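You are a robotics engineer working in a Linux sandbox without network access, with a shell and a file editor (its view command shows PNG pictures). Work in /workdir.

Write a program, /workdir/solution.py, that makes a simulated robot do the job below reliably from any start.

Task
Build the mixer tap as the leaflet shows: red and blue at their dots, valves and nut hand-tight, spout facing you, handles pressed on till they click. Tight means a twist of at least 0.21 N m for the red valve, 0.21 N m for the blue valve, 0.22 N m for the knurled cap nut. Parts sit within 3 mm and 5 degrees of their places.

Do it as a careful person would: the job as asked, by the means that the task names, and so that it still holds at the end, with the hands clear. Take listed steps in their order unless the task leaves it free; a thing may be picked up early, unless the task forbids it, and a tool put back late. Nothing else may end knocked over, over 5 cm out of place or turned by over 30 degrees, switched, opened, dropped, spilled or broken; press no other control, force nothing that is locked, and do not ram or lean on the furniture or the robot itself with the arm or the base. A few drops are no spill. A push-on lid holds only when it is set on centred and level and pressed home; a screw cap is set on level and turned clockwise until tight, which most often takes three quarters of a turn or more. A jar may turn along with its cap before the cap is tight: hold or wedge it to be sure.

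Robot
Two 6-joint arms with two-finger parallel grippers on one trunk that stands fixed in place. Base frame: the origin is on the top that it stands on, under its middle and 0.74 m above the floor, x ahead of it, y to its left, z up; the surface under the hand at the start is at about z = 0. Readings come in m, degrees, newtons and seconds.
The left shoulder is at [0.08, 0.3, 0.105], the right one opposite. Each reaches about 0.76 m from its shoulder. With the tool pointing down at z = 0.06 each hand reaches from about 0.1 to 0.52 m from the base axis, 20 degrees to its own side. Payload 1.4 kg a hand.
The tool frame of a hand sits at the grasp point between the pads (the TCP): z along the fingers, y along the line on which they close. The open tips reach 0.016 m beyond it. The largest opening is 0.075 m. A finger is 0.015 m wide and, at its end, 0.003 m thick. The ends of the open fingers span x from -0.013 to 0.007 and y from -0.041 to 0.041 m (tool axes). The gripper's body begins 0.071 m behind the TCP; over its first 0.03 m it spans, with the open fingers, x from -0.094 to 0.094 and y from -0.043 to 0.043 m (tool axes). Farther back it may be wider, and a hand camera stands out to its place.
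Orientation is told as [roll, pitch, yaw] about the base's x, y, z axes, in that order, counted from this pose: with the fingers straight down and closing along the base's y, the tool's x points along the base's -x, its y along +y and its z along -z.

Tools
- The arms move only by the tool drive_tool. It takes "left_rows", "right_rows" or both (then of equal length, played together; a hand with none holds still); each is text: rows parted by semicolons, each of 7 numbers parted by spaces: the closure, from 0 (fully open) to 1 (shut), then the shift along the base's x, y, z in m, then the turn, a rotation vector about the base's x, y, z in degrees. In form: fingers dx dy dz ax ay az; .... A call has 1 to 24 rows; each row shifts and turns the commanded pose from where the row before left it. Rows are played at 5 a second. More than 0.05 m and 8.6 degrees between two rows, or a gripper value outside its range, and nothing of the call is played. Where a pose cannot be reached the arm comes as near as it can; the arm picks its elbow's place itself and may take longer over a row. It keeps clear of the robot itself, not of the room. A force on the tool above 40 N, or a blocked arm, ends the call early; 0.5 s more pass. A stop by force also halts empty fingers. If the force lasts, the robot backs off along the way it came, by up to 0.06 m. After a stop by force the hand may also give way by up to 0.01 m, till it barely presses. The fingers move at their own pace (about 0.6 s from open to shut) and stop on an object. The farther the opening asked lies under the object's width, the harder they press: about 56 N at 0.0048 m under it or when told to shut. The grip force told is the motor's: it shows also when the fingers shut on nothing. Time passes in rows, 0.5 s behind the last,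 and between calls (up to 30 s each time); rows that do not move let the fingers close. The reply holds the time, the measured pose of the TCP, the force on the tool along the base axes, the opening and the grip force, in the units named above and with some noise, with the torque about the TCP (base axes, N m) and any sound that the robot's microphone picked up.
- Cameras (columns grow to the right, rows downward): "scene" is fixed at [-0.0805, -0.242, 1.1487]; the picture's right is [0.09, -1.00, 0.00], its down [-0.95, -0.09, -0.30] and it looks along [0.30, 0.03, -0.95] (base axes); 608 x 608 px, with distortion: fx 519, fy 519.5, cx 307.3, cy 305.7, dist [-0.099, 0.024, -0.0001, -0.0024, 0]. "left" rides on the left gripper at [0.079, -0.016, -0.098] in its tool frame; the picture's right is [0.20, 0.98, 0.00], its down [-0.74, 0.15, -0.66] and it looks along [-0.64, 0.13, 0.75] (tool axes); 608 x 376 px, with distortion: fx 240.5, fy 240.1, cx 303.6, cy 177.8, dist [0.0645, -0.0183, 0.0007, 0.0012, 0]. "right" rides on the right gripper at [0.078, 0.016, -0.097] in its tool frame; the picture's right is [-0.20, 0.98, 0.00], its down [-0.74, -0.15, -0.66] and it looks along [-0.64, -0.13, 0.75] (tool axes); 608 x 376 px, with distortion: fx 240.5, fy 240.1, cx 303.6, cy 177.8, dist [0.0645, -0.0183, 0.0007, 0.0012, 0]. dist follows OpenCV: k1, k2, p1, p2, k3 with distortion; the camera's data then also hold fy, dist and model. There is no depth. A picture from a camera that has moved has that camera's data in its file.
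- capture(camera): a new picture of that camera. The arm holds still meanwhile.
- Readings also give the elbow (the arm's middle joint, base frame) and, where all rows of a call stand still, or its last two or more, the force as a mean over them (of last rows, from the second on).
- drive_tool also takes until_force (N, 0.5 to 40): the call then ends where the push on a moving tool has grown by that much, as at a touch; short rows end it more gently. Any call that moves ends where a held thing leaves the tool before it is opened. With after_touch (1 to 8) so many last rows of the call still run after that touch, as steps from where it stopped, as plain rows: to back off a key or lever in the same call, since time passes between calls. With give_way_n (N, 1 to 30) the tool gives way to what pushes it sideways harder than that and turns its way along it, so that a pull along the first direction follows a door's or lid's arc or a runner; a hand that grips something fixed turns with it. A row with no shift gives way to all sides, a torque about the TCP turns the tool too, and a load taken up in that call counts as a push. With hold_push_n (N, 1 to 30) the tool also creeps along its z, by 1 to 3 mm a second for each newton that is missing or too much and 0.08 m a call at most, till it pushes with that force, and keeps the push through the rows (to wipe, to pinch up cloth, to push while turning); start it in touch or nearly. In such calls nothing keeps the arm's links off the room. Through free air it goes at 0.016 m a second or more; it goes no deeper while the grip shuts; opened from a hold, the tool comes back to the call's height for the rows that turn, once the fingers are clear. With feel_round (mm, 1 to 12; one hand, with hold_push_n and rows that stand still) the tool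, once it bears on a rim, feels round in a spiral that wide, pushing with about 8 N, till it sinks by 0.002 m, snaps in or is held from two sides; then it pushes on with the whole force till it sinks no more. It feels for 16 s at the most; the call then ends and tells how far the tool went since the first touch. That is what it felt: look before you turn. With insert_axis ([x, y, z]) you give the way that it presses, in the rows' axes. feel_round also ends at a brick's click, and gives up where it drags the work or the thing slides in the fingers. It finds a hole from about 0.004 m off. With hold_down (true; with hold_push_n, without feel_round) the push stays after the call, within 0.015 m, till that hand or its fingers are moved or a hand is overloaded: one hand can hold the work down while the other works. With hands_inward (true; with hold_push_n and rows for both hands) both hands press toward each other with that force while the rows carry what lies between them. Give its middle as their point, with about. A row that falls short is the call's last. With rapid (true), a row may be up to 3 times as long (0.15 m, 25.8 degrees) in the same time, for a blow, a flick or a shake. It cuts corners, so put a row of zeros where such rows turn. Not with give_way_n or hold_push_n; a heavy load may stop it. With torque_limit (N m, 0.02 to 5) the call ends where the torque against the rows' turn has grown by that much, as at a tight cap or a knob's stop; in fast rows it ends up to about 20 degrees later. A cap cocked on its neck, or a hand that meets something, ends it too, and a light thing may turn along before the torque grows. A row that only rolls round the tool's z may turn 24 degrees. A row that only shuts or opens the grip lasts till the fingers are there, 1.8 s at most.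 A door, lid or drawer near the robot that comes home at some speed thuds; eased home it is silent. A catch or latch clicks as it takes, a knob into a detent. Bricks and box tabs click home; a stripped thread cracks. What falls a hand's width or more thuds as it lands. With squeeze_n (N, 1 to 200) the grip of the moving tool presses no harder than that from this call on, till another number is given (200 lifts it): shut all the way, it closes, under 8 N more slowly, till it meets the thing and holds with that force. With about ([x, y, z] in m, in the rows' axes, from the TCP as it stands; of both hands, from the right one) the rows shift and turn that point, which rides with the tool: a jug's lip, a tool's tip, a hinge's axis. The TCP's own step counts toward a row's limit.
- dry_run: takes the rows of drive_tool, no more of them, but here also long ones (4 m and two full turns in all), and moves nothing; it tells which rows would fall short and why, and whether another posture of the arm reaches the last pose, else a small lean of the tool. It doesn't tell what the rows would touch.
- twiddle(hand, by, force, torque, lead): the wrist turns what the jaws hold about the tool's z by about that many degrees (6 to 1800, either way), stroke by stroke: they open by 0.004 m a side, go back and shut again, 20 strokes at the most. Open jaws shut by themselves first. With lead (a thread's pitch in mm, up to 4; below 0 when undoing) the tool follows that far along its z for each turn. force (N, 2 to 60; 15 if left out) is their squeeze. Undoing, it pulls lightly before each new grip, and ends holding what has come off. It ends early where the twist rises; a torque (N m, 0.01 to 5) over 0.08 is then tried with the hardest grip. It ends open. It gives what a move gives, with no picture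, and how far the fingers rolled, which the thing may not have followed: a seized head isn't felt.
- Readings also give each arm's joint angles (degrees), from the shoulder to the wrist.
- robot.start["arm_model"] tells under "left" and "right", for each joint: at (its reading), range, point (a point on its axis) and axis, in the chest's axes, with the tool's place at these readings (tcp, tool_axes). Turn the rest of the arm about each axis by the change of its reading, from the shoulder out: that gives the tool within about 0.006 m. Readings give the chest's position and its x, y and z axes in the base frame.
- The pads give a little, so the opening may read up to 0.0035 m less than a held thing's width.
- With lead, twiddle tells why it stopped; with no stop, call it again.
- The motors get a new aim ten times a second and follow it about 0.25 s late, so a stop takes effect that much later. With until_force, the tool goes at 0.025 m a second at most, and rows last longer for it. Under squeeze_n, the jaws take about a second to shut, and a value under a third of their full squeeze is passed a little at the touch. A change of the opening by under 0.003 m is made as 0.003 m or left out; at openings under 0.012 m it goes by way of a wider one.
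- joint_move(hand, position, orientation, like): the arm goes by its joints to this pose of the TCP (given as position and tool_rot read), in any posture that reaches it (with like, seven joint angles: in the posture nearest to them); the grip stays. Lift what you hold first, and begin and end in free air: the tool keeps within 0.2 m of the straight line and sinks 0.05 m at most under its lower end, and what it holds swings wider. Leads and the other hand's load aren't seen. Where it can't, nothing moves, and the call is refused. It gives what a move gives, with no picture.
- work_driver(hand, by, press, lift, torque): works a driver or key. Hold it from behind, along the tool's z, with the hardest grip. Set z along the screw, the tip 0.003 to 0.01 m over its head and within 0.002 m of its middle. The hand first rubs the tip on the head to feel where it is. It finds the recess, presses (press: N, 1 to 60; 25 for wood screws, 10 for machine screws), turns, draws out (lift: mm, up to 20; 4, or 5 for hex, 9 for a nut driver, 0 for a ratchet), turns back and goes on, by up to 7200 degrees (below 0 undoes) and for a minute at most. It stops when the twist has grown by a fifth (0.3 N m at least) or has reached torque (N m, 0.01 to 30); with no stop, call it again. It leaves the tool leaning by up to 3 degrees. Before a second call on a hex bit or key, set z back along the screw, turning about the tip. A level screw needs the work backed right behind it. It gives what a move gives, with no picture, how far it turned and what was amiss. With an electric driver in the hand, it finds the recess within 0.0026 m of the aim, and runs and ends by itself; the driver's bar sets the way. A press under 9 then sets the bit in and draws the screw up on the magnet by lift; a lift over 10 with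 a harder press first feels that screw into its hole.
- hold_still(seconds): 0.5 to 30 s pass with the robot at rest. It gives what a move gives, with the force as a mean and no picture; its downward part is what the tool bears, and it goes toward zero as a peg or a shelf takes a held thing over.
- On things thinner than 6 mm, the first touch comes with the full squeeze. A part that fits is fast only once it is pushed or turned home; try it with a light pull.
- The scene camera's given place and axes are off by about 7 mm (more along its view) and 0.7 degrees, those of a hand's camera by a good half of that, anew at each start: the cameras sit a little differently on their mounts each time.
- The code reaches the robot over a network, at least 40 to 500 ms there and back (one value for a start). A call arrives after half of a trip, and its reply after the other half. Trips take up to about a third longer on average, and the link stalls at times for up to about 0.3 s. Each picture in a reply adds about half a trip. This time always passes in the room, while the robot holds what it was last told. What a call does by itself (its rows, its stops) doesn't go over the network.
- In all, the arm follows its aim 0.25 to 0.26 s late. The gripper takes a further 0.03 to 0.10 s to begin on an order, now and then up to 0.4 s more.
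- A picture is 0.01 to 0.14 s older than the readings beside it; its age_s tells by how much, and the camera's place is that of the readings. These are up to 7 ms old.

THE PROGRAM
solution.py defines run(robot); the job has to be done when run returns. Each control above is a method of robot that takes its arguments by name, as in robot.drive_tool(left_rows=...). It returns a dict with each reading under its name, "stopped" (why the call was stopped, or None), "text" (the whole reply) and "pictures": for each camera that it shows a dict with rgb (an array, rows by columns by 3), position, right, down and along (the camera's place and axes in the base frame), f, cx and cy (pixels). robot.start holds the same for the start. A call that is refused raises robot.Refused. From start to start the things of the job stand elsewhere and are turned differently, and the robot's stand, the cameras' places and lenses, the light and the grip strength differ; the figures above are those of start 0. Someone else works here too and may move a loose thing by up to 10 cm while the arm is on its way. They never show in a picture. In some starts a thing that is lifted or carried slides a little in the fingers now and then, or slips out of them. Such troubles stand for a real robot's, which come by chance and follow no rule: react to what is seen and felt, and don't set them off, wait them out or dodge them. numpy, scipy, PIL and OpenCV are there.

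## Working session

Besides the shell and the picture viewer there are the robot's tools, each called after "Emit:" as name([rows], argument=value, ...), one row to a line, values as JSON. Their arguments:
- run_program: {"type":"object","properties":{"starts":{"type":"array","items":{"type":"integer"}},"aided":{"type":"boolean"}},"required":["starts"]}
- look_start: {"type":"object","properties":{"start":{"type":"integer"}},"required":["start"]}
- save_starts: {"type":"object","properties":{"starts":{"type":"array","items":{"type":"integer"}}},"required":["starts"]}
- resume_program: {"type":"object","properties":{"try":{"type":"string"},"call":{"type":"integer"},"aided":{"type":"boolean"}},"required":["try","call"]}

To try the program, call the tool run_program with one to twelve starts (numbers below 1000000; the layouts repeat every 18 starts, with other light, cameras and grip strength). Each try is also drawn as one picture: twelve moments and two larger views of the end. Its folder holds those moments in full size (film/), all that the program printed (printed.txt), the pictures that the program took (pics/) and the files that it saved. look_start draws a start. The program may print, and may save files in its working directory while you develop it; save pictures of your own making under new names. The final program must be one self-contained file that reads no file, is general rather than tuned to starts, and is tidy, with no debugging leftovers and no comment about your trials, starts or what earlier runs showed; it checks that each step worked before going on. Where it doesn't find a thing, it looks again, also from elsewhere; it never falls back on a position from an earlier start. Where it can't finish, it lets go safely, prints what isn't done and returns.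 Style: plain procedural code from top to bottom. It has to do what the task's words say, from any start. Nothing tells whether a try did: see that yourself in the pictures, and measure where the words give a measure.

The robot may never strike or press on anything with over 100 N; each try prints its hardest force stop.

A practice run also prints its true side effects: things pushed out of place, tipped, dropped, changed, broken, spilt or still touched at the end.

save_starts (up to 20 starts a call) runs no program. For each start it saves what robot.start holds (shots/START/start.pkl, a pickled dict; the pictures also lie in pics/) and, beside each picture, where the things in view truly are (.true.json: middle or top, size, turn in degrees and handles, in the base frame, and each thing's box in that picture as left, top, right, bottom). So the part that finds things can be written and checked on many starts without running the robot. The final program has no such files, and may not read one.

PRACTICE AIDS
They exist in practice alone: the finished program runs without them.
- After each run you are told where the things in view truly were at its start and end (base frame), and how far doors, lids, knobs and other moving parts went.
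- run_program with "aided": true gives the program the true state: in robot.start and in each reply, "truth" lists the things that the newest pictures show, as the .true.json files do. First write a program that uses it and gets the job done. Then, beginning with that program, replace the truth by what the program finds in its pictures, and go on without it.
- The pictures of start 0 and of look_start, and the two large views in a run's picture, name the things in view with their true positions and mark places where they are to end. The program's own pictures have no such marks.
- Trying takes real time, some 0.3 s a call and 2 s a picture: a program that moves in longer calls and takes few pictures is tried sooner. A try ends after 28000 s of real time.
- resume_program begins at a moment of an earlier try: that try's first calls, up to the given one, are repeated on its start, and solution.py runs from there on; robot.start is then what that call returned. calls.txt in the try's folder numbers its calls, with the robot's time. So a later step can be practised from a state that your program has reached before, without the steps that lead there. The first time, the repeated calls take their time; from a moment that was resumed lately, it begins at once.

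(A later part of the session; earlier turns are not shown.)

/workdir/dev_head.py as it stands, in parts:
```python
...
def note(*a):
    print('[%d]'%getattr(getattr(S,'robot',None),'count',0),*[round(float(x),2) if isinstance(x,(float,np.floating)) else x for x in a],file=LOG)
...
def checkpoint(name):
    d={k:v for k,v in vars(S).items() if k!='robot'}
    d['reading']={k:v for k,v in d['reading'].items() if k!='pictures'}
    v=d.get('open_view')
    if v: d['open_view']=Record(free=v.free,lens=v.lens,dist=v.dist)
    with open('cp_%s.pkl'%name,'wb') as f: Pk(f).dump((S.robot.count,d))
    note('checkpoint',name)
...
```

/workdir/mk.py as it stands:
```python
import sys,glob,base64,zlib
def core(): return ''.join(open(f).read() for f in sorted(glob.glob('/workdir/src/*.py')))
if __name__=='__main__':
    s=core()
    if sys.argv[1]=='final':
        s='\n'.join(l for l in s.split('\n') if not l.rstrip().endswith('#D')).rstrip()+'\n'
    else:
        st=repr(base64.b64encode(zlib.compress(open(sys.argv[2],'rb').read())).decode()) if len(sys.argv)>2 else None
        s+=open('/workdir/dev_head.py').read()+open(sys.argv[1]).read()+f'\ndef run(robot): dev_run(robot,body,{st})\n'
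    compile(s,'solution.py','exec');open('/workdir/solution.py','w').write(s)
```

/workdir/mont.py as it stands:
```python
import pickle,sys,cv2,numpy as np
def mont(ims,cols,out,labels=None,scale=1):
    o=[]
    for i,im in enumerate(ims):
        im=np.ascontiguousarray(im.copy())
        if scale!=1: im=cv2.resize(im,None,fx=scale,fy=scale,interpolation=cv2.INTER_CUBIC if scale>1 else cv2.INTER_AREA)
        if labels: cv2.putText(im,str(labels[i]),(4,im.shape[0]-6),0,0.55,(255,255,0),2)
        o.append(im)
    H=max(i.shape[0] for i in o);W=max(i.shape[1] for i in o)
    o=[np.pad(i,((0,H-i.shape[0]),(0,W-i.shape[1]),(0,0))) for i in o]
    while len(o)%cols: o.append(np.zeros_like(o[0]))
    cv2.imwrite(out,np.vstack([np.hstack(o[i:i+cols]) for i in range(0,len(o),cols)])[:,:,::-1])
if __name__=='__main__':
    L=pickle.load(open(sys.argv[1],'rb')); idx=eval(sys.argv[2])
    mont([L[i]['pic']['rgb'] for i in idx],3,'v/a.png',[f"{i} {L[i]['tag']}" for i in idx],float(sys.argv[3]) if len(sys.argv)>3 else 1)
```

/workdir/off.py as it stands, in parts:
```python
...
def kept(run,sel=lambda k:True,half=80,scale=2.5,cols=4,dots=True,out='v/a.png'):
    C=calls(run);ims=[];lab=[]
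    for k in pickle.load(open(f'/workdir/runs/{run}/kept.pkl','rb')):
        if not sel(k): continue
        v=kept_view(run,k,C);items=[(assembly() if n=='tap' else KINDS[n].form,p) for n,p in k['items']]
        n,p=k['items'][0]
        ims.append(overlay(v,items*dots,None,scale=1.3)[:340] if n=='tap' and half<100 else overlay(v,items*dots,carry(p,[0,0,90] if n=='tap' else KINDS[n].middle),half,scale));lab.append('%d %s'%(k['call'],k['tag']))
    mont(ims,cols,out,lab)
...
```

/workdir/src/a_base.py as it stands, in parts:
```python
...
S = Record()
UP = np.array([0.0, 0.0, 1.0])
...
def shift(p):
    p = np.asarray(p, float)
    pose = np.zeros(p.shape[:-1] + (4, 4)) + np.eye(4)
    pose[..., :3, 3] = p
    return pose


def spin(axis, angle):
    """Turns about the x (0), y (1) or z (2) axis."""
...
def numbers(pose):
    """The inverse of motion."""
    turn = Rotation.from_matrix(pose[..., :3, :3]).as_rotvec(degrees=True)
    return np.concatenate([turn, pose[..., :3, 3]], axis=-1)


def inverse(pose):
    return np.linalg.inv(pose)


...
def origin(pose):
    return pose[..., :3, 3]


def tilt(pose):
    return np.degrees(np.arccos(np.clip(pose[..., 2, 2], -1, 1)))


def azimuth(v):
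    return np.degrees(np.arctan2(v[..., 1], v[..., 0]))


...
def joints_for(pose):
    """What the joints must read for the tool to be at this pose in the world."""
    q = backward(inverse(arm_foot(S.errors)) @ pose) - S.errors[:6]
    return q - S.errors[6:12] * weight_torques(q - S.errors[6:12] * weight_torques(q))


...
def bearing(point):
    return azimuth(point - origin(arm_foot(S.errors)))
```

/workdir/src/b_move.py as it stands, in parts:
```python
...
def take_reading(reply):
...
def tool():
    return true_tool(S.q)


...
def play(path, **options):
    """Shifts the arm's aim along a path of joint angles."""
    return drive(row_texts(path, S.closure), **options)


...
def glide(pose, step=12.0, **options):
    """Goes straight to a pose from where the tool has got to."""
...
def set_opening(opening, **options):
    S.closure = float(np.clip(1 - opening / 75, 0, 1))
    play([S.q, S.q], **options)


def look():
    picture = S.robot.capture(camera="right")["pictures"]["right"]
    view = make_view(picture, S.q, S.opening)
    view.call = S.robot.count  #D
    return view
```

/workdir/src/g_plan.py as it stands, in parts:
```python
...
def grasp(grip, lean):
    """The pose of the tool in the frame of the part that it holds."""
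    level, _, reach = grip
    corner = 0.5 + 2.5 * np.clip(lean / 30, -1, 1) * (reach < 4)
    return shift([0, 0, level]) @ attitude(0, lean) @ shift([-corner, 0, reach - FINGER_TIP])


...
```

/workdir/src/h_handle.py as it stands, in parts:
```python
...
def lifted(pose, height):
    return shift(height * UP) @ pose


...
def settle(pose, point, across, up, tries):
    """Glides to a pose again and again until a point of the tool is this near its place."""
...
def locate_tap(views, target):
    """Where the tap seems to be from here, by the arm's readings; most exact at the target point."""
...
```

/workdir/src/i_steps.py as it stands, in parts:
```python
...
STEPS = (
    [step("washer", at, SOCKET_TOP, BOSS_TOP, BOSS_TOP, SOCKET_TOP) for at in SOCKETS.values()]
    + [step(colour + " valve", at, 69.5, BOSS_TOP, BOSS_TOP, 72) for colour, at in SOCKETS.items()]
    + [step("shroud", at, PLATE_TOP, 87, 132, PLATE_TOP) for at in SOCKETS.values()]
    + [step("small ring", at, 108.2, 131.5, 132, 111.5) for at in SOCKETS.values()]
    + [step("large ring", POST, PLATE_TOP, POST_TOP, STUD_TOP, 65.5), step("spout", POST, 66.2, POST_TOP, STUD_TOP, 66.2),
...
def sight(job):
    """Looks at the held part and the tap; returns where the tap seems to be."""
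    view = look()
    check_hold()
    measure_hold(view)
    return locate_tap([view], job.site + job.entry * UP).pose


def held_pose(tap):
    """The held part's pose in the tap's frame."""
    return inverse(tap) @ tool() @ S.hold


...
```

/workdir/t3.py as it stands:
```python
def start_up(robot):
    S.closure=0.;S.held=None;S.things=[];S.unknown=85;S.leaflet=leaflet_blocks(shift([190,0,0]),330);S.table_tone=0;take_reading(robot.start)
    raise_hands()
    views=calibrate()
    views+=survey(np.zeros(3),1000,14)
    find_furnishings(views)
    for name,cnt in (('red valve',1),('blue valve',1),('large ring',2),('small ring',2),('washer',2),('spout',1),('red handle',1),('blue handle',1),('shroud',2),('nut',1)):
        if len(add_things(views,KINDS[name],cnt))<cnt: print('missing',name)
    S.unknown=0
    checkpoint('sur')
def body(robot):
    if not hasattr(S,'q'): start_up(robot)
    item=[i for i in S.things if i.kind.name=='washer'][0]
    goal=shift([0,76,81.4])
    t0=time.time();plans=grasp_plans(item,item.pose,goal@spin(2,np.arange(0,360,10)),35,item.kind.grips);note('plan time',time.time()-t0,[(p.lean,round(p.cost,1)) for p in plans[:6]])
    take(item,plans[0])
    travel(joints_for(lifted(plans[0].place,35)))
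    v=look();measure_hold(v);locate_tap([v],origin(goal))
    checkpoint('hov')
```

```bash
cd /workdir; grep -v "settle\| hold \| tap " runs/013_start4/log.txt | cut -c1-200
```

```text
[247] push [ 0.03 75.85 74.26] yaw -19.6 tilt 2.1 F [0.0, -0.4, 4.1] M [-0.05, 0.1, -0.03] 30.0 []
[248] push [ 0.07 75.98 74.17] yaw -19.6 tilt 2.0 F [0.3, -0.2, 5.9] M [-0.14, 0.14, -0.01] 30.0 []
[249] push [ 0.34 76.   74.11] yaw -19.6 tilt 1.3 F [1.0, 0.0, 5.3] M [-0.14, 0.12, 0.02] 30.0 []
[250] seen [ 0.13 75.91 74.31] yaw -19.5 tilt 2.1 F [1.0, 0.0, 5.3] M [-0.14, 0.12, 0.02] 30.0 []
[251] turn [ 0.72 75.39 74.38] yaw -48.6 tilt 1.6 F [0.8, -0.1, 1.9] M [-0.41, 0.05, 0.04] 30.0 []
[252] turn [ 0.37 75.57 74.47] yaw -78.7 tilt 1.6 F [0.7, 0.1, 2.3] M [-0.25, -0.07, 0.08] 30.0 []
[253] turn [ 0.49 74.53 74.03] yaw -109.0 tilt 2.1 F [-1.6, -1.9, 2.1] M [-0.1, 0.06, 0.06] 30.0 []
[254] seen [ 0.38 76.3  73.48] yaw -108.3 tilt 1.5 F [-1.6, -1.9, 2.1] M [-0.1, 0.06, 0.06] 30.0 []
[260] regrip [ 0.16 77.58 73.72] yaw 31.4 tilt 1.5 F [0.3, -0.7, 1.2] M [0.01, -0.17, -0.02] 29.4 []
[261] turn [ 0.33 78.13 73.73] yaw 2.2 tilt 1.2 F [1.4, 1.0, 0.8] M [-0.06, -0.18, 0.04] 29.4 []
[262] turn [ 1.62 76.69 73.51] yaw -28.0 tilt 1.2 F [-1.2, -0.4, 0.0] M [-0.21, -0.09, 0.1] 29.4 []
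[263] turn [ 1.17 76.59 73.35] yaw -57.7 tilt 1.1 F [0.6, 0.8, 0.1] M [-0.3, 0.01, 0.06] 29.4 []
[264] seen [ 0.65 76.22 73.73] yaw -57.3 tilt 2.1 F [0.6, 0.8, 0.1] M [-0.3, 0.01, 0.06] 29.4 []
[270] regrip [-0.38 78.99 73.04] yaw 32.0 tilt 1.0 F [-0.9, 0.3, 1.0] M [-0.02, -0.19, 0.0] 29.4 []
[271] turn [ 0.75 79.73 72.77] yaw 2.6 tilt 1.0 F [-2.9, -0.7, 0.1] M [-0.12, -0.19, 0.04] 29.4 []
[272] turn [ 1.35 79.13 72.74] yaw -27.4 tilt 1.0 F [-1.1, 0.3, 1.8] M [-0.02, -0.15, 0.07] 29.4 []
[273] turn [ 2.15 78.12 72.5 ] yaw -57.2 tilt 1.1 F [-1.5, -1.3, -0.3] M [-0.1, -0.02, 0.06] 29.4 []
[274] seen [ 1.17 76.54 73.06] yaw -56.9 tilt 1.6 F [-1.5, -1.3, -0.3] M [-0.1, -0.02, 0.06] 29.4 []
[280] regrip [-0.39 77.61 72.93] yaw 32.4 tilt 2.3 F [-3.2, -1.5, 1.3] M [0.04, -0.48, -0.1] 29.7 []
[281] turn [ 0.36 78.38 72.95] yaw 3.8 tilt 2.1 F [1.1, 0.4, 2.5] M [-0.19, -0.11, 0.1] 29.4 []
[282] turn [ 1.66 77.38 72.81] yaw -26.0 tilt 2.3 F [-1.1, -0.5, 0.9] M [-0.17, -0.36, 0.12] 29.4 []
[283] turn [ 2.44 76.23 72.79] yaw -56.0 tilt 1.7 F [0.4, -0.1, 0.4] M [-0.38, -0.1, 0.11] 29.4 []
[284] seen [ 1.13 76.57 72.6 ] yaw -55.3 tilt 1.5 F [0.4, -0.1, 0.4] M [-0.38, -0.1, 0.11] 29.4 []
[290] regrip [-1.18 79.78 71.89] yaw 34.6 tilt 1.5 F [-0.2, 0.1, 1.4] M [-0.04, 0.05, 0.02] 29.4 []
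[291] turn [ 0.33 80.72 71.95] yaw 5.7 tilt 1.4 F [0.2, 1.3, 1.6] M [0.06, -0.33, 0.09] 29.4 []
[292] turn [ 2.44 79.12 71.55] yaw -24.3 tilt 1.3 F [-0.2, 0.0, 0.9] M [-0.24, -0.05, 0.13] 29.4 []
[293] turn [ 3.58 77.29 71.62] yaw -53.6 tilt 1.2 F [1.0, 0.7, -0.4] M [-0.42, -0.03, 0.1] 29.2 []
[294] seen [ 0.72 76.59 72.58] yaw -53.2 tilt 1.9 F [1.0, 0.7, -0.4] M [-0.42, -0.03, 0.1] 29.2 []
[300] regrip [ 0.48 76.33 72.81] yaw 36.9 tilt 1.4 F [1.1, 0.3, 3.9] M [-0.15, 0.09, -0.01] 29.2 []
```

```bash
cd /workdir && cat >> t4.py <<'E'
def turn_path(c,ang,drop=0,step=6):
    n=int(abs(ang)/step)+1;a=np.linspace(0,1,n+1)
    return joints_for(shift(c-a[:,None]*drop*UP)@spin(2,a*ang)@shift(-c)@tool())
def said(): return [l for l in S.reading['text'].split('\n') if not l.startswith(('left','right','chest'))]
def state(tag,tap):
    P=held_pose(tap);note(tag,numbers(P)[3:],'yaw %.1f tilt %.1f'%(azimuth(P[:3,0]),tilt(P)),'F',S.reading['right_force'],'M',S.reading['right_moment'],S.opening,said())
E
cat > t5.py <<'E'
exec(open('/workdir/t4.py').read())
def body(robot):
    job=STEPS[2];tap=sight(job);c=origin(tap@shift(job.site))
    set_opening(42);item=S.held;S.held=None;item.fitted=True;item.pose=shift(job.site+74.3*UP)
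    G=lambda tap:tap@shift(job.site+73*UP)@spin(2,bearing(job.site))@grasp((25,30,6),0)
    glide(lifted(G(tap),10));tap=locate_tap([look()],job.site+100*UP).pose
    settle(G(tap),np.zeros(3),.7,.7,3)
    checkpoint('tw')
    for k in range(2):
        take_reading(robot.twiddle(hand='right',by=1080,force=20,torque=.3,lead=1.5));note(said(),S.q,S.reading['right_moment'],origin(inverse(tap)@tool()))
    set_opening(0,squeeze_n=50);S.held=item;S.hold=inverse(tool())@tap@shift(job.site+72*UP)
    tap=sight(job);state('seen',tap)
    for k in range(8): play(turn_path(c,-3));state('turn',tap)
    for k in range(6): play(turn_path(c,3));state('back',tap)
    tap=sight(job);state('seen',tap)
E
python mk.py t5.py runs/012_start4/cp_v.pkl
```

```text
(no output)
```

Emit:
resume_program(try="012_start4", call=245, aided=true)

```text
start 4: the program ran to its end; ended at 489 s after 26 calls; force stops 0; side effects: mx washer1 is still touched; picture: runs/014_start4/film.png
truly, at the start (base frame, m): black sealing washer middle [0.26, 0.122, 0.021], turned -91.0 degrees; valve shroud middle [0.176, -0.354, 0.023], turned 92.0 degrees; small white ring middle [0.395, 0.119, 0.02], turned -91.0 degrees; large white ring middle [0.46, 0.117, 0.02], turned -91.0 degrees; black sealing washer middle [0.259, 0.058, 0.021], turned -91.0 degrees; valve shroud middle [0.258, -0.364, 0.023], turned -134.0 degrees; small white ring middle [0.394, 0.055, 0.02], turned -91.0 degrees; large white ring middle [0.459, 0.053, 0.02], turned -91.0 degrees; swivel spout middle [0.458, -0.244, 0.045], turned -178.0 degrees; red valve middle [0.327, 0.12, 0.041], turned -91.0 degrees; red-capped handle middle [0.273, -0.222, 0.014], turned 36.0 degrees; blue valve middle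 [0.431, -0.025, 0.016], turned -160.0 degrees; blue-capped handle middle [0.348, -0.344, 0.014], turned 144.0 degrees; knurled cap nut middle [0.255, -0.135, 0.011], turned 129.0 degrees; clear juice cup middle [0.368, 0.285, 0.026], turned -90.0 degrees; crank middle [0.478, 0.329, 0.039], turned -90.0 degrees
truly, at the end (base frame, m): black sealing washer middle [0.348, -0.226, 0.084], turned -163.0 degrees; valve shroud middle [0.176, -0.354, 0.023], turned 92.0 degrees; small white ring middle [0.395, 0.119, 0.02], turned -91.0 degrees; large white ring middle [0.46, 0.117, 0.02], turned -91.0 degrees; black sealing washer middle [0.348, -0.074, 0.084], turned 134.0 degrees; valve shroud middle [0.258, -0.364, 0.023], turned -134.0 degrees; small white ring middle [0.394, 0.055, 0.02], turned -91.0 degrees; large white ring middle [0.459, 0.053, 0.02], turned -91.0 degrees; swivel spout middle [0.458, -0.244, 0.045], turned -178.0 degrees; red valve middle [0.348, -0.074, 0.105], turned 150.0 degrees; red-capped handle middle [0.273, -0.222, 0.014], turned 36.0 degrees; blue valve middle [0.431, -0.025, 0.016], turned -160.0 degrees; knurled cap nut middle [0.255, -0.135, 0.011], turned 129.0 degrees; grey parts board middle [0.359, 0.088, 0.011], turned -91.0 degrees; clear juice cup middle [0.368, 0.285, 0.026], turned -90.0 degrees; juicer stand middle [0.348, 0.475, 0.058], turned -90.0 degrees
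calls 271 real 146 cpu 0
```

```bash
cd /workdir; grep -v "settle\| hold \| tap " runs/014_start4/log.txt | cut -c1-420; cat > t.py <<'E'
exec(open('off.py').read())
kept('014_start4',lambda k:k['tag']=='hold',half=70,scale=4,cols=3)
E
python t.py
```

```text
[252] checkpoint tw
[253] ['t: 402.9', 'fingers rolled: 120.0', 'strokes: 5'] [ 31.69  18.85  89.22  73.48  90.23 108.1 ] [-0.01, -0.03, -0.01] [-0.85 78.8  94.85]
[254] ['t: 476.3', 'fingers rolled: 44.0', 'strokes: 3'] [31.38 22.29 85.25 69.77 89.79 85.59] [-0.17, 0.05, 0.14] [12.3  87.75 92.38]
[256] seen [ 0.04 74.68 74.85] yaw 0.4 tilt 1.4 F [-2.1, -0.1, -0.2] M [0.03, -0.02, -0.04] 32.1 ['t: 478.1']
[257] turn [ 0.43 75.22 74.59] yaw -2.2 tilt 1.4 F [0.6, -0.3, -0.1] M [0.0, -0.02, -0.03] 32.1 ['t: 479.0']
[258] turn [ 0.31 75.01 74.49] yaw -4.9 tilt 1.4 F [0.0, 0.4, 1.2] M [0.0, -0.06, 0.03] 32.1 ['t: 479.8']
[259] turn [ 0.06 75.17 74.6 ] yaw -6.0 tilt 1.5 F [1.1, 0.1, 1.3] M [0.07, -0.02, 0.34] 32.1 ['t: 480.6']
[260] turn [-0.07 75.13 74.6 ] yaw -7.8 tilt 1.6 F [1.8, -0.3, -0.2] M [0.05, 0.02, 0.52] 32.4 ['t: 481.4']
[261] turn [ 0.02 75.25 74.65] yaw -10.1 tilt 1.3 F [2.2, 0.4, 2.8] M [-0.16, 0.12, 0.66] 32.4 ['t: 482.1']
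[262] turn [-0.38 75.54 74.57] yaw -12.6 tilt 1.3 F [1.6, -0.2, 2.8] M [-0.27, 0.19, 0.86] 32.7 ['t: 482.9']
[263] turn [-0.66 75.96 74.49] yaw -15.0 tilt 1.4 F [2.2, 0.4, 1.3] M [-0.29, 0.35, 0.89] 32.7 ['t: 483.7']
[264] turn [-0.76 75.45 74.41] yaw -18.9 tilt 1.2 F [-1.5, -0.1, 0.4] M [0.1, -0.35, 0.52] 32.7 ['t: 484.5']
[265] back [-0.84 75.45 74.31] yaw -18.7 tilt 1.2 F [-3.8, -1.3, -0.1] M [0.2, -0.57, 0.11] 32.7 ['t: 485.2']
[266] back [-0.62 75.37 74.39] yaw -18.3 tilt 1.3 F [-4.3, -1.1, 0.5] M [0.27, -0.64, -0.27] 32.7 ['t: 486.0']
[267] back [-0.43 75.47 74.38] yaw -17.5 tilt 1.4 F [-5.7, -1.6, 0.0] M [0.23, -0.7, -0.49] 32.7 ['t: 486.9']
[268] back [-0.24 75.07 74.56] yaw -16.2 tilt 1.5 F [-2.1, 1.1, 0.4] M [-0.07, 0.12, -0.58] 32.7 ['t: 487.7']
[269] back [-1.15 75.44 74.44] yaw -11.1 tilt 1.4 F [-4.6, -3.0, 0.0] M [0.09, -0.42, -0.46] 32.7 ['t: 488.6']
[270] back [-0.29 74.9  74.69] yaw -7.3 tilt 1.5 F [-0.7, 0.1, -0.4] M [0.02, -0.09, -0.16] 32.4 ['t: 489.3']
[271] seen [ 0.02 75.65 74.68] yaw -8.0 tilt 2.0 F [-0.7, 0.1, -0.4] M [0.02, -0.09, -0.16] 32.4 ['t: 489.3']Traceback (most recent call last):
  File "/workdir/t.py", line 2, in <module>
    kept('014_start4',lambda k:k['tag']=='hold',half=70,scale=4,cols=3)
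    ~~~~^^^^^^^^^^^^^^^^^^^^^^^^^^^^^^^^^^^^^^^^^^^^^^^^^^^^^^^^^^^^^^^
  File "<string>", line 30, in kept
  File "<string>", line 36, in kept_view
  File "<string>", line 12, in load_view
KeyError: 245
```

View /workdir/v/a.png

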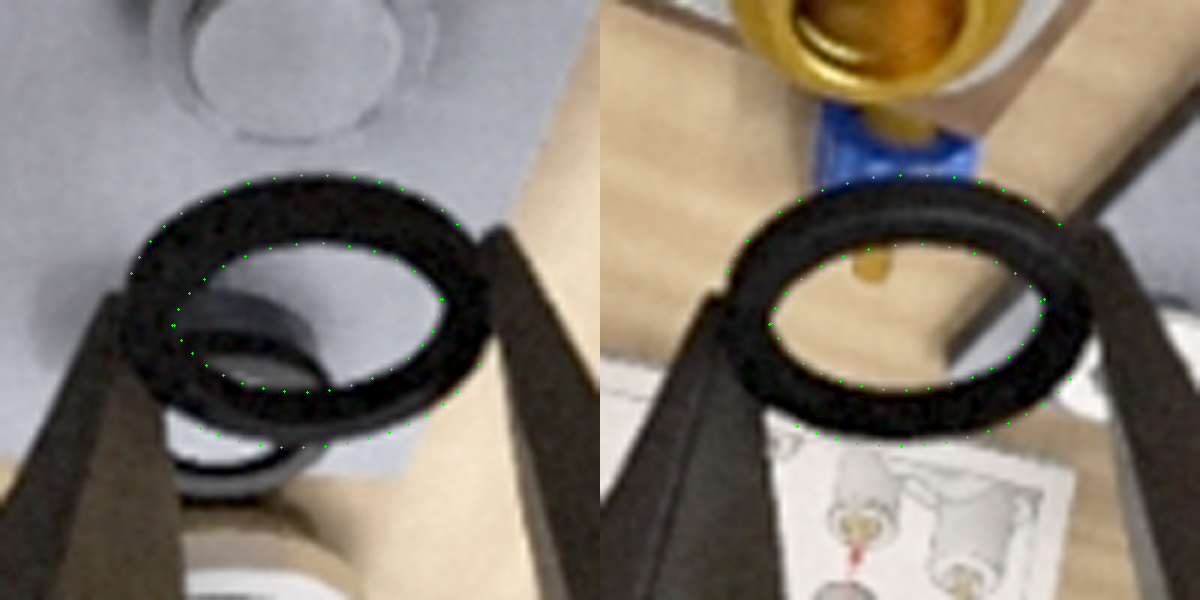

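```bash
cd /workdir && ls -la . src runs && wc -l src/*.py && cat src/a_base.py src/b_move.py
```

```text
.:
total 264
drwxr-xr-x  8 agent agent  4096 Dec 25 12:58 .
drwxr-xr-x 22 root  root   4096 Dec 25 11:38 ..
-rw-r--r--  1 agent agent  4063 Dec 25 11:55 ba.py
-rw-r--r--  1 agent agent   879 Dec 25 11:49 cam.py
-rw-r--r--  1 agent agent  1129 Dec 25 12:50 d1.py
-rw-r--r--  1 agent agent  2364 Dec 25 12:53 dev_head.py
-rw-r--r--  1 agent agent   656 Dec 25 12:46 dev_truth.py
-rw-r--r--  1 agent agent  2470 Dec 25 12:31 e1.py
-rw-r--r--  1 agent agent  1842 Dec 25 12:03 errfit.py
-rw-r--r--  1 agent agent  2780 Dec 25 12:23 ffit.py
-rw-r--r--  1 agent agent  1634 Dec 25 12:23 ffit2.py
-rw-r--r--  1 agent agent  2119 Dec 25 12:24 ffit3.py
-rw-r--r--  1 agent agent  2065 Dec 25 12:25 ffit4.py
-rw-r--r--  1 agent agent  1197 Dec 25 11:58 g1.py
-rw-r--r--  1 agent agent   890 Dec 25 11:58 g2.py
-rw-r--r--  1 agent agent  1574 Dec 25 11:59 g3.py
-rw-r--r--  1 agent agent   726 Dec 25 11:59 g4.py
-rw-r--r--  1 agent agent  2838 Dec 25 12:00 g5.py
-rw-r--r--  1 agent agent  2460 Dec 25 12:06 g6.py
-rw-r--r--  1 agent agent  1118 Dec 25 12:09 g7.py
-rw-r--r--  1 agent agent  1358 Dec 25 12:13 g8.py
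-rw-r--r--  1 agent agent  3624 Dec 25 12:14 g9.py
-rw-r--r--  1 agent agent  5177 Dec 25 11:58 gfit.py
-rw-r--r--  1 agent agent  2139 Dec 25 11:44 kin.py
-rw-r--r--  1 agent agent  3660 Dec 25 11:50 lib0.py
-rw-r--r--  1 agent agent   605 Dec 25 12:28 mk.py
-rw-r--r--  1 agent agent   905 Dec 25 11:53 mont.py
-rw-r--r--  1 agent agent  3962 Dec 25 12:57 off.py
drwxr-xr-x  2 agent agent  4096 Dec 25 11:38 pics
drwxr-xr-x 24 agent agent  4096 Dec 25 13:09 runs
-rw-r--r--  1 agent agent  2025 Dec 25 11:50 s1.py
-rw-r--r--  1 agent agent  1097 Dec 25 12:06 s2.py
drwxr-xr-x 38 agent agent  4096 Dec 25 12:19 shots
-rw-r--r--  1 agent agent 83826 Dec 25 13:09 solution.py
drwxr-xr-x  2 agent agent  4096 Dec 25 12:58 src
drwxr-xr-x  3 agent agent  4096 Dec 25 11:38 start0
-rw-r--r--  1 agent agent    96 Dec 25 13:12 t.py
-rw-r--r--  1 agent agent  1075 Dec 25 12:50 t1.py
-rw-r--r--  1 agent agent   929 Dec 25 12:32 t2.py
-rw-r--r--  1 agent agent  1043 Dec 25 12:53 t3.py
-rw-r--r--  1 agent agent  2934 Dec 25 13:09 t4.py
-rw-r--r--  1 agent agent   905 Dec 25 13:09 t5.py
-rw-r--r--  1 agent agent  1945 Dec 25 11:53 truepose.py
drwxr-xr-x  2 agent agent  4096 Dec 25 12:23 v

runs:
total 96
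drwxr-xr-x 24 agent agent 4096 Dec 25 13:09 .
drwxr-xr-x  8 agent agent 4096 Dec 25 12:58 ..
drwxr-xr-x  3 agent agent 4096 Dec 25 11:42 002_start1
drwxr-xr-x  4 agent agent 4096 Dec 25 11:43 003_start16
drwxr-xr-x  4 agent agent 4096 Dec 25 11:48 004_start18
drwxr-xr-x  4 agent agent 4096 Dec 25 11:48 004_start19
drwxr-xr-x  4 agent agent 4096 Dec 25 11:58 005_start4
drwxr-xr-x  4 agent agent 4096 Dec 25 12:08 006_start4
drwxr-xr-x  4 agent agent 4096 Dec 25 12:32 008_start0
drwxr-xr-x  4 agent agent 4096 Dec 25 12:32 008_start1
drwxr-xr-x  4 agent agent 4096 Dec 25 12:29 008_start9
drwxr-xr-x  3 agent agent 4096 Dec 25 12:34 009_start1
drwxr-xr-x  4 agent agent 4096 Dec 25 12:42 010_start2
drwxr-xr-x  4 agent agent 4096 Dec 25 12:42 010_start3
drwxr-xr-x  4 agent agent 4096 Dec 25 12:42 010_start4
drwxr-xr-x  4 agent agent 4096 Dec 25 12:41 010_start5
drwxr-xr-x  4 agent agent 4096 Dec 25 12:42 010_start6
drwxr-xr-x  4 agent agent 4096 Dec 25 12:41 010_start7
drwxr-xr-x  4 agent agent 4096 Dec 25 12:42 010_start8
drwxr-xr-x  4 agent agent 4096 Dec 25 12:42 010_start9
drwxr-xr-x  4 agent agent 4096 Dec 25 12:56 011_start4
drwxr-xr-x  4 agent agent 4096 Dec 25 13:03 012_start4
drwxr-xr-x  4 agent agent 4096 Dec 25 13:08 013_start4
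drwxr-xr-x  4 agent agent 4096 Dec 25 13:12 014_start4

src:
total 88
drwxr-xr-x 2 agent agent  4096 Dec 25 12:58 .
drwxr-xr-x 8 agent agent  4096 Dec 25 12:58 ..
-rw-r--r-- 1 agent agent  5797 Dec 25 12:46 a_base.py
-rw-r--r-- 1 agent agent  7569 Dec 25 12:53 b_move.py
-rw-r--r-- 1 agent agent 10308 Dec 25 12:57 c_see.py
-rw-r--r-- 1 agent agent  7164 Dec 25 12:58 d_shapes.py
-rw-r--r-- 1 agent agent  9843 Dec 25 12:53 e_calib.py
-rw-r--r-- 1 agent agent 12660 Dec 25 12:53 f_find.py
-rw-r--r-- 1 agent agent  3628 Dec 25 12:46 g_plan.py
-rw-r--r-- 1 agent agent  5074 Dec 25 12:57 h_handle.py
-rw-r--r-- 1 agent agent  2454 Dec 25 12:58 i_steps.py
  188 src/a_base.py
  179 src/b_move.py
  231 src/c_see.py
  121 src/d_shapes.py
  192 src/e_calib.py
  246 src/f_find.py
   70 src/g_plan.py
  117 src/h_handle.py
   57 src/i_steps.py
 1401 total
"""Builds the mixer tap of the leaflet with the right arm.

Lengths are in mm and angles in degrees. The world frame lies on the table under the
tap's post, with y toward the red dot. A part's frame has its origin at the middle of
its foot and z along its axis. Poses are 4 x 4 matrices.
"""
import itertools

import cv2
import numpy as np
from scipy.spatial.transform import Rotation


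class Record:
    """A bundle of named values."""

    def __init__(self, **values):
        self.__dict__.update(values)


class Failed(Exception):
    """A step did not work out."""


S = Record()
UP = np.array([0.0, 0.0, 1.0])


# ---------------------------------------------------------------- geometry

def unit(v):
    return v / np.maximum(np.linalg.norm(v, axis=-1, keepdims=True), 1e-9)


def length(v):
    return np.linalg.norm(v, axis=-1)


def shift(p):
    p = np.asarray(p, float)
    pose = np.zeros(p.shape[:-1] + (4, 4)) + np.eye(4)
    pose[..., :3, 3] = p
    return pose


def spin(axis, angle):
    """Turns about the x (0), y (1) or z (2) axis."""
    angle = np.radians(angle)
    i, j = (axis + 1) % 3, (axis + 2) % 3
    pose = np.zeros(np.shape(angle) + (4, 4)) + np.eye(4)
    pose[..., i, i] = pose[..., j, j] = np.cos(angle)
    pose[..., j, i] = np.sin(angle)
    pose[..., i, j] = -np.sin(angle)
    return pose


def motion(x):
    """The pose of a rotation vector followed by a shift."""
    x = np.asarray(x, float)
    pose = shift(x[..., 3:])
    pose[..., :3, :3] = Rotation.from_rotvec(x[..., :3], degrees=True).as_matrix()
    return pose


def numbers(pose):
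    """The inverse of motion."""
    turn = Rotation.from_matrix(pose[..., :3, :3]).as_rotvec(degrees=True)
    return np.concatenate([turn, pose[..., :3, 3]], axis=-1)


def inverse(pose):
    return np.linalg.inv(pose)


def carry(pose, points):
    return np.asarray(points, float) @ np.swapaxes(pose[..., :3, :3], -1, -2) + (
        pose[..., None, :3, 3] if np.ndim(points) > 1 else pose[..., :3, 3])


def origin(pose):
    return pose[..., :3, 3]


def tilt(pose):
    return np.degrees(np.arccos(np.clip(pose[..., 2, 2], -1, 1)))


def azimuth(v):
    return np.degrees(np.arctan2(v[..., 1], v[..., 0]))


def wrap(angle):
    return (angle + 180) % 360 - 180


def grid(*axes):
    return np.array(list(itertools.product(*axes)), float)


# ---------------------------------------------------------------- the arm's model

DOWN = np.diag([-1.0, 1.0, -1.0, 1.0])
ARM_FOOT = shift([60, -300, 0])
LINKS = np.array([[0, 0, 0], [20, 0, 105], [0, 0, 264], [245, 0, 60], [0, 0, -74], [0, 0, 0]])
AXES = (2, 1, 1, 1, 0, 2)
SENSES = np.array([1, 1, 1, 1, -1, -1])
ZEROS = np.array([0, 0, 90, 90, 90, 0])
WRIST_TO_TOOL = shift([-44, 0, -166.25]) @ DOWN
LIMITS = np.array([[-148, -88, 2, -88, 2, -118], [173, 118, 175, 88, 178, 118]])
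CAMERA_MOUNT = motion([-29.49, -36.28, 96.84, 78.7, 16.0, -98.6])

# How far the true arm may differ from its readings: joint offsets, sag per N m,
# the pose of its foot in the world, and the camera on its mount.
ERROR_SPREAD = np.array([0.01, 3, 3, 3, 3, 3, 0, 0.3, 0.4, 0.8, 0.8, 0,
                         0.3, 0.3, 20, 200, 200, 3, 0.3, 0.3, 0.3, 2.5, 2.5, 3.5]) + 1e-4


def joint_frames(q):
    frames, pose = [], np.eye(4)
    for j in range(6):
        pose = pose @ shift(LINKS[j]) @ spin(AXES[j], SENSES[j] * (q[..., j] - ZEROS[j]))
        frames.append(pose)
    return frames


def forward(q):
    return joint_frames(q)[5] @ WRIST_TO_TOOL


def backward(pose):
    """The joint angles for a pose of the tool over the arm's foot; NaN beyond reach."""
    wrist = pose @ inverse(WRIST_TO_TOOL)
    q1 = azimuth(origin(wrist))
    m = spin(2, -q1) @ wrist
    pitch = np.arctan2(m[..., 0, 2], m[..., 2, 2])
    out = m[..., 0, 3] + 74 * np.sin(pitch) - 20
    up = m[..., 2, 3] + 74 * np.cos(pitch) - 105
    span, upper, fore = np.hypot(out, up), 264, np.hypot(245, 60)
    with np.errstate(invalid="ignore"):
        q2 = np.arctan2(out, up) - np.arccos((span**2 + upper**2 - fore**2) / (2 * span * upper))
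    forearm = np.arctan2(out - upper * np.sin(q2), up - upper * np.cos(q2)) - np.arctan2(245, 60)
    angles = [np.radians(q1), q2, forearm - q2, pitch - forearm,
              np.arcsin(np.clip(m[..., 1, 2], -1, 1)), -np.arctan2(m[..., 1, 0], m[..., 1, 1])]
    return np.degrees(np.stack(angles, axis=-1)) + ZEROS


def weight_torques(q):
    frames = joint_frames(q)
    masses = ((3, 12.0, origin(frames[2])), (4, 7.0, origin(frames[3])),
              (6, 11.0, carry(frames[5], [0, 0, -40])))
    torques = [sum(weight * np.sum(np.cross(at - origin(frames[j]), -UP) * frames[j][..., :3, AXES[j]], -1)
                   for last, weight, at in masses if j < last) for j in range(6)]
    return np.stack(torques, axis=-1) * SENSES / 1000


def arm_foot(errors):
    return shift(S.foot_guess) @ motion(errors[12:18])


def true_tool(q, errors=None):
    """Where the tool is in the world when the joints read q."""
    errors = S.errors if errors is None else errors
    return arm_foot(errors) @ forward(q + errors[:6] + errors[6:12] * weight_torques(q))


def true_mount(errors):
    return CAMERA_MOUNT @ motion(errors[18:])


def joints_for(pose):
    """What the joints must read for the tool to be at this pose in the world."""
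    q = backward(inverse(arm_foot(S.errors)) @ pose) - S.errors[:6]
    return q - S.errors[6:12] * weight_torques(q - S.errors[6:12] * weight_torques(q))


def joint_margin(q):
    return np.nan_to_num(np.minimum(q - LIMITS[0], LIMITS[1] - q).min(-1), nan=-99)


def attitude(heading, lean):
    """Fingers down, closing level, and leaning toward the heading."""
    return spin(2, heading) @ spin(1, -np.asarray(lean, float)) @ DOWN


def bearing(point):
    return azimuth(point - origin(arm_foot(S.errors)))


# ---------------------------------------------------------------- room to move

FINGER_TIP = 15.0
FINGER_BACK = [[5.5, 0.1, 14.6], [6.3, 2.5, 14.7], [6.3, 7.5, -12.6], [6.3, 13.9, -28.2], [6.3, 22.6, -48.9],
               [6.3, 26, -56], [6.3, 27, -75]]
FINGER_PAD = [[5.5, 0.1, 14.6], [-4.5, 0, 14.5], [-17.4, 0.1, 0.4], [-32.1, 1.1, -15.7], [-46.8, 2.1, -32.2],
              [-80, 2, -70]]
FINGER_BALLS = np.array(
    [[x, out, z, r] for z, out, r, xs in (
        (13.5, 1.5, 2, (-4, 0, 4)), (8, 2, 2.5, (-9, -2, 4)), (1, 2.5, 3, (-14, -5, 4)),
        (-9, 3.5, 4.5, (-21, -9, 3)), (-23, 6, 7, (-31, -16, 0)), (-41, 10, 11, (-46, -25, -4)),
        (-60, 12, 14, (-74, -50, -27, -6))) for x in xs])
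HAND_BALLS = np.array(
    [[x, y, -88, 20] for x in (-76, -44, -10) for y in (-28, 0, 28)]
    + [[-44, 0, -125, 34], [-44, 0, -166, 46], [20, 12, -110, 8], [50, 16, -110, 8], [84, 16, -107, 20]])
ARM_BALLS = np.array([[0, 0, 0, 55], [60, 0, 60, 50], [150, 0, 60, 45], [245, 0, 60, 50]])
HIGH_POSTURES = backward(shift([[280, 0, 270], [150, 0, 230], [400, 0, 250]]) @ attitude(0, [35, 12, 42]))


def block(centre, half, top, rounding=0.0, yaw=0.0):
    """An upright obstacle with a rounded rectangle for its footprint."""
    return [centre[0], centre[1], np.cos(np.radians(yaw)), np.sin(np.radians(yaw)),
            half[0] - rounding, half[1] - rounding, rounding, top]


def pillar(centre, radius, top):
    return block(centre, (radius, radius), top, radius)


def distances(points, blocks):
    """The distance from each point to each obstacle."""
    cx, cy, cos, sin, hx, hy, rounding, top = np.array(blocks, np.float32).T
    points = points.astype(np.float32)
    x, y = points[..., 0, None] - cx, points[..., 1, None] - cy
    a, b = abs(x * cos + y * sin) - hx, abs(y * cos - x * sin) - hy
    side = np.hypot(np.maximum(a, 0), np.maximum(b, 0)) + np.minimum(np.maximum(a, b), 0) - rounding
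    above = points[..., 2, None] - top
    return np.hypot(np.maximum(side, 0), np.maximum(above, 0)) + np.minimum(np.maximum(side, above), 0)


def hand_balls(opening):
    fingers = [FINGER_BALLS * [1, side, 1, 1] + [0, side * opening / 2, 0, 0] for side in (1, -1)]
    return np.concatenate(fingers + [HAND_BALLS])


def clearances(poses, balls, blocks):
    """The room between each obstacle and the balls, carried by each pose."""
    poses = np.reshape(poses, (-1, 4, 4))
    pieces = [(distances(carry(poses[i:i + 50], balls[:, :3]), blocks) - balls[:, 3:]).min(1)
              for i in range(0, len(poses), 50)]
    return np.concatenate(pieces + [np.zeros((0, len(blocks)))])


def arm_room(q, balls, blocks):
    """The room between each obstacle and the forearm or the hand's balls, at each set of joint angles."""
    forearm = arm_foot(S.errors) @ joint_frames(q + S.errors[:6])[2]
    return np.minimum(clearances(true_tool(q), balls, blocks), clearances(forearm, ARM_BALLS, blocks))


# ---------------------------------------------------------------- moving

def take_reading(reply):
    S.reading = reply
    pose = shift(np.array(reply["right_position"]) * 1000)
    pose[:3, :3] = Rotation.from_euler("xyz", reply["right_tool_rot"], degrees=True).as_matrix()
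    told = np.delete(reply["right_joint angles"], 2)
    finer = backward(inverse(ARM_FOOT) @ pose @ DOWN)
    S.q = finer if np.all(abs(finer - told) < 1) else told
    S.opening = reply["right_opening"] * 1000


def tool():
    return true_tool(S.q)


def row_texts(path, closure):
    poses = forward(np.array(path))
    turns = numbers(poses[1:] @ inverse(poses[:-1]))[:, :3]
    steps = np.diff(origin(poses), axis=0) / 1000
    return ["%.4f %.6f %.6f %.6f %.4f %.4f %.4f" % (closure, *step, *turn) for step, turn in zip(steps, turns)]


def drive(rows, **options):
    """Plays rows and tells whether they went to their end."""
    for i in range(0, len(rows), 24):
        take_reading(S.robot.drive_tool(right_rows=";".join(rows[i:i + 24]), **options))
        if S.reading["stopped"] or "out of reach" in S.reading["text"]:
            note("stopped", S.reading["stopped"], [l for l in S.reading["text"].split("\n") if "reach" in l])  #D
            return False
    return True


def play(path, **options):
    """Shifts the arm's aim along a path of joint angles."""
    return drive(row_texts(path, S.closure), **options)


def joint_line(a, b, step=28.0):
    ends = forward(np.array([a, b]))
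    turn = length(numbers(ends[1] @ inverse(ends[0]))[:3])
    count = int(max(length(origin(ends[1]) - origin(ends[0])) / step, turn / 6.5, abs(b - a).max() / 6.5)) + 1
    while True:
        path = a + (b - a) * np.linspace(0, 1, count + 1)[:, None]
        poses = forward(path)
        turns = length(numbers(poses[1:] @ inverse(poses[:-1]))[:, :3])
        if turns.max() < 8 and length(np.diff(origin(poses), axis=0)).max() < 1.5 * step:
            return path
        count += 1


def route(start, goal, balls, blocks, margin=18.0):
    """A path of joint angles that rises just as far as it must to keep clear of things."""
    best, best_room = None, -np.inf
    shares = sorted(itertools.product((0, 0.2, 0.45, 1), repeat=2), key=sum)
    for high, (a, b) in itertools.product(HIGH_POSTURES, shares):
        corners = [start] + [q + share * (high - q) * [0, 1, 1, 1, 1, 0]
                             for q, share in ((start, a), (goal, b)) if share] + [goal]
        fine = np.concatenate([joint_line(p, q, 12) for p, q in zip(corners, corners[1:])])
        room = arm_room(fine, balls, blocks).min(1)
        way = np.r_[0, np.cumsum(length(np.diff(origin(forward(fine)), axis=0)))]
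        need = np.minimum(margin, np.minimum(room[0] + 0.15 * way, room[-1] + 0.15 * (way[-1] - way)) - 2)
        if (room - need).min() > best_room:
            best, best_room = corners, (room - need).min()
        if best_room >= 0:
            break
    if best_room < -margin / 2:
        raise Failed("no clear way for the arm")
    return np.concatenate([joint_line(p, q) for p, q in zip(best, best[1:])])


def travel(goal):
    """Goes through free air to these joint angles."""
    for _ in range(2):
        path = route(S.q, goal, moving_balls(), obstacles())
        if play(np.r_[path, path[-1:]]):
            return
        check_hold()
    raise Failed("the arm was stopped on its way")


def try_travel(goal):
    try:
        travel(goal)
    except Failed:
        return False
    return True


def glide(pose, step=12.0, **options):
    """Goes straight to a pose from where the tool has got to."""
    start = tool()
    way = np.r_[numbers(pose @ inverse(start))[:3], origin(pose) - origin(start)]
    count = int(max(length(way[3:]) / step, length(way[:3]) / 6)) + 1
    moves = np.linspace(0, 1, count + 1)[:, None] * way
    path = joints_for(shift(origin(start)) @ motion(moves) @ shift(-origin(start)) @ start)
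    if np.isnan(path).any():
        raise Failed("a pose is out of reach")
    return play(path, **options)


def nudge(way, step=12.0, **options):
    """Shifts the arm's aim, whether the tool can follow or not."""
    count = int(length(np.array(way, float)) / step) + 1
    row = "%.4f %.6f %.6f %.6f 0 0 0" % (S.closure, *(arm_foot(S.errors)[:3, :3].T @ way / count / 1000))
    return drive([row] * count, **options)


def set_opening(opening, **options):
    S.closure = float(np.clip(1 - opening / 75, 0, 1))
    play([S.q, S.q], **options)


def look():
    picture = S.robot.capture(camera="right")["pictures"]["right"]
    view = make_view(picture, S.q, S.opening)
    view.call = S.robot.count  #D
    return view
```

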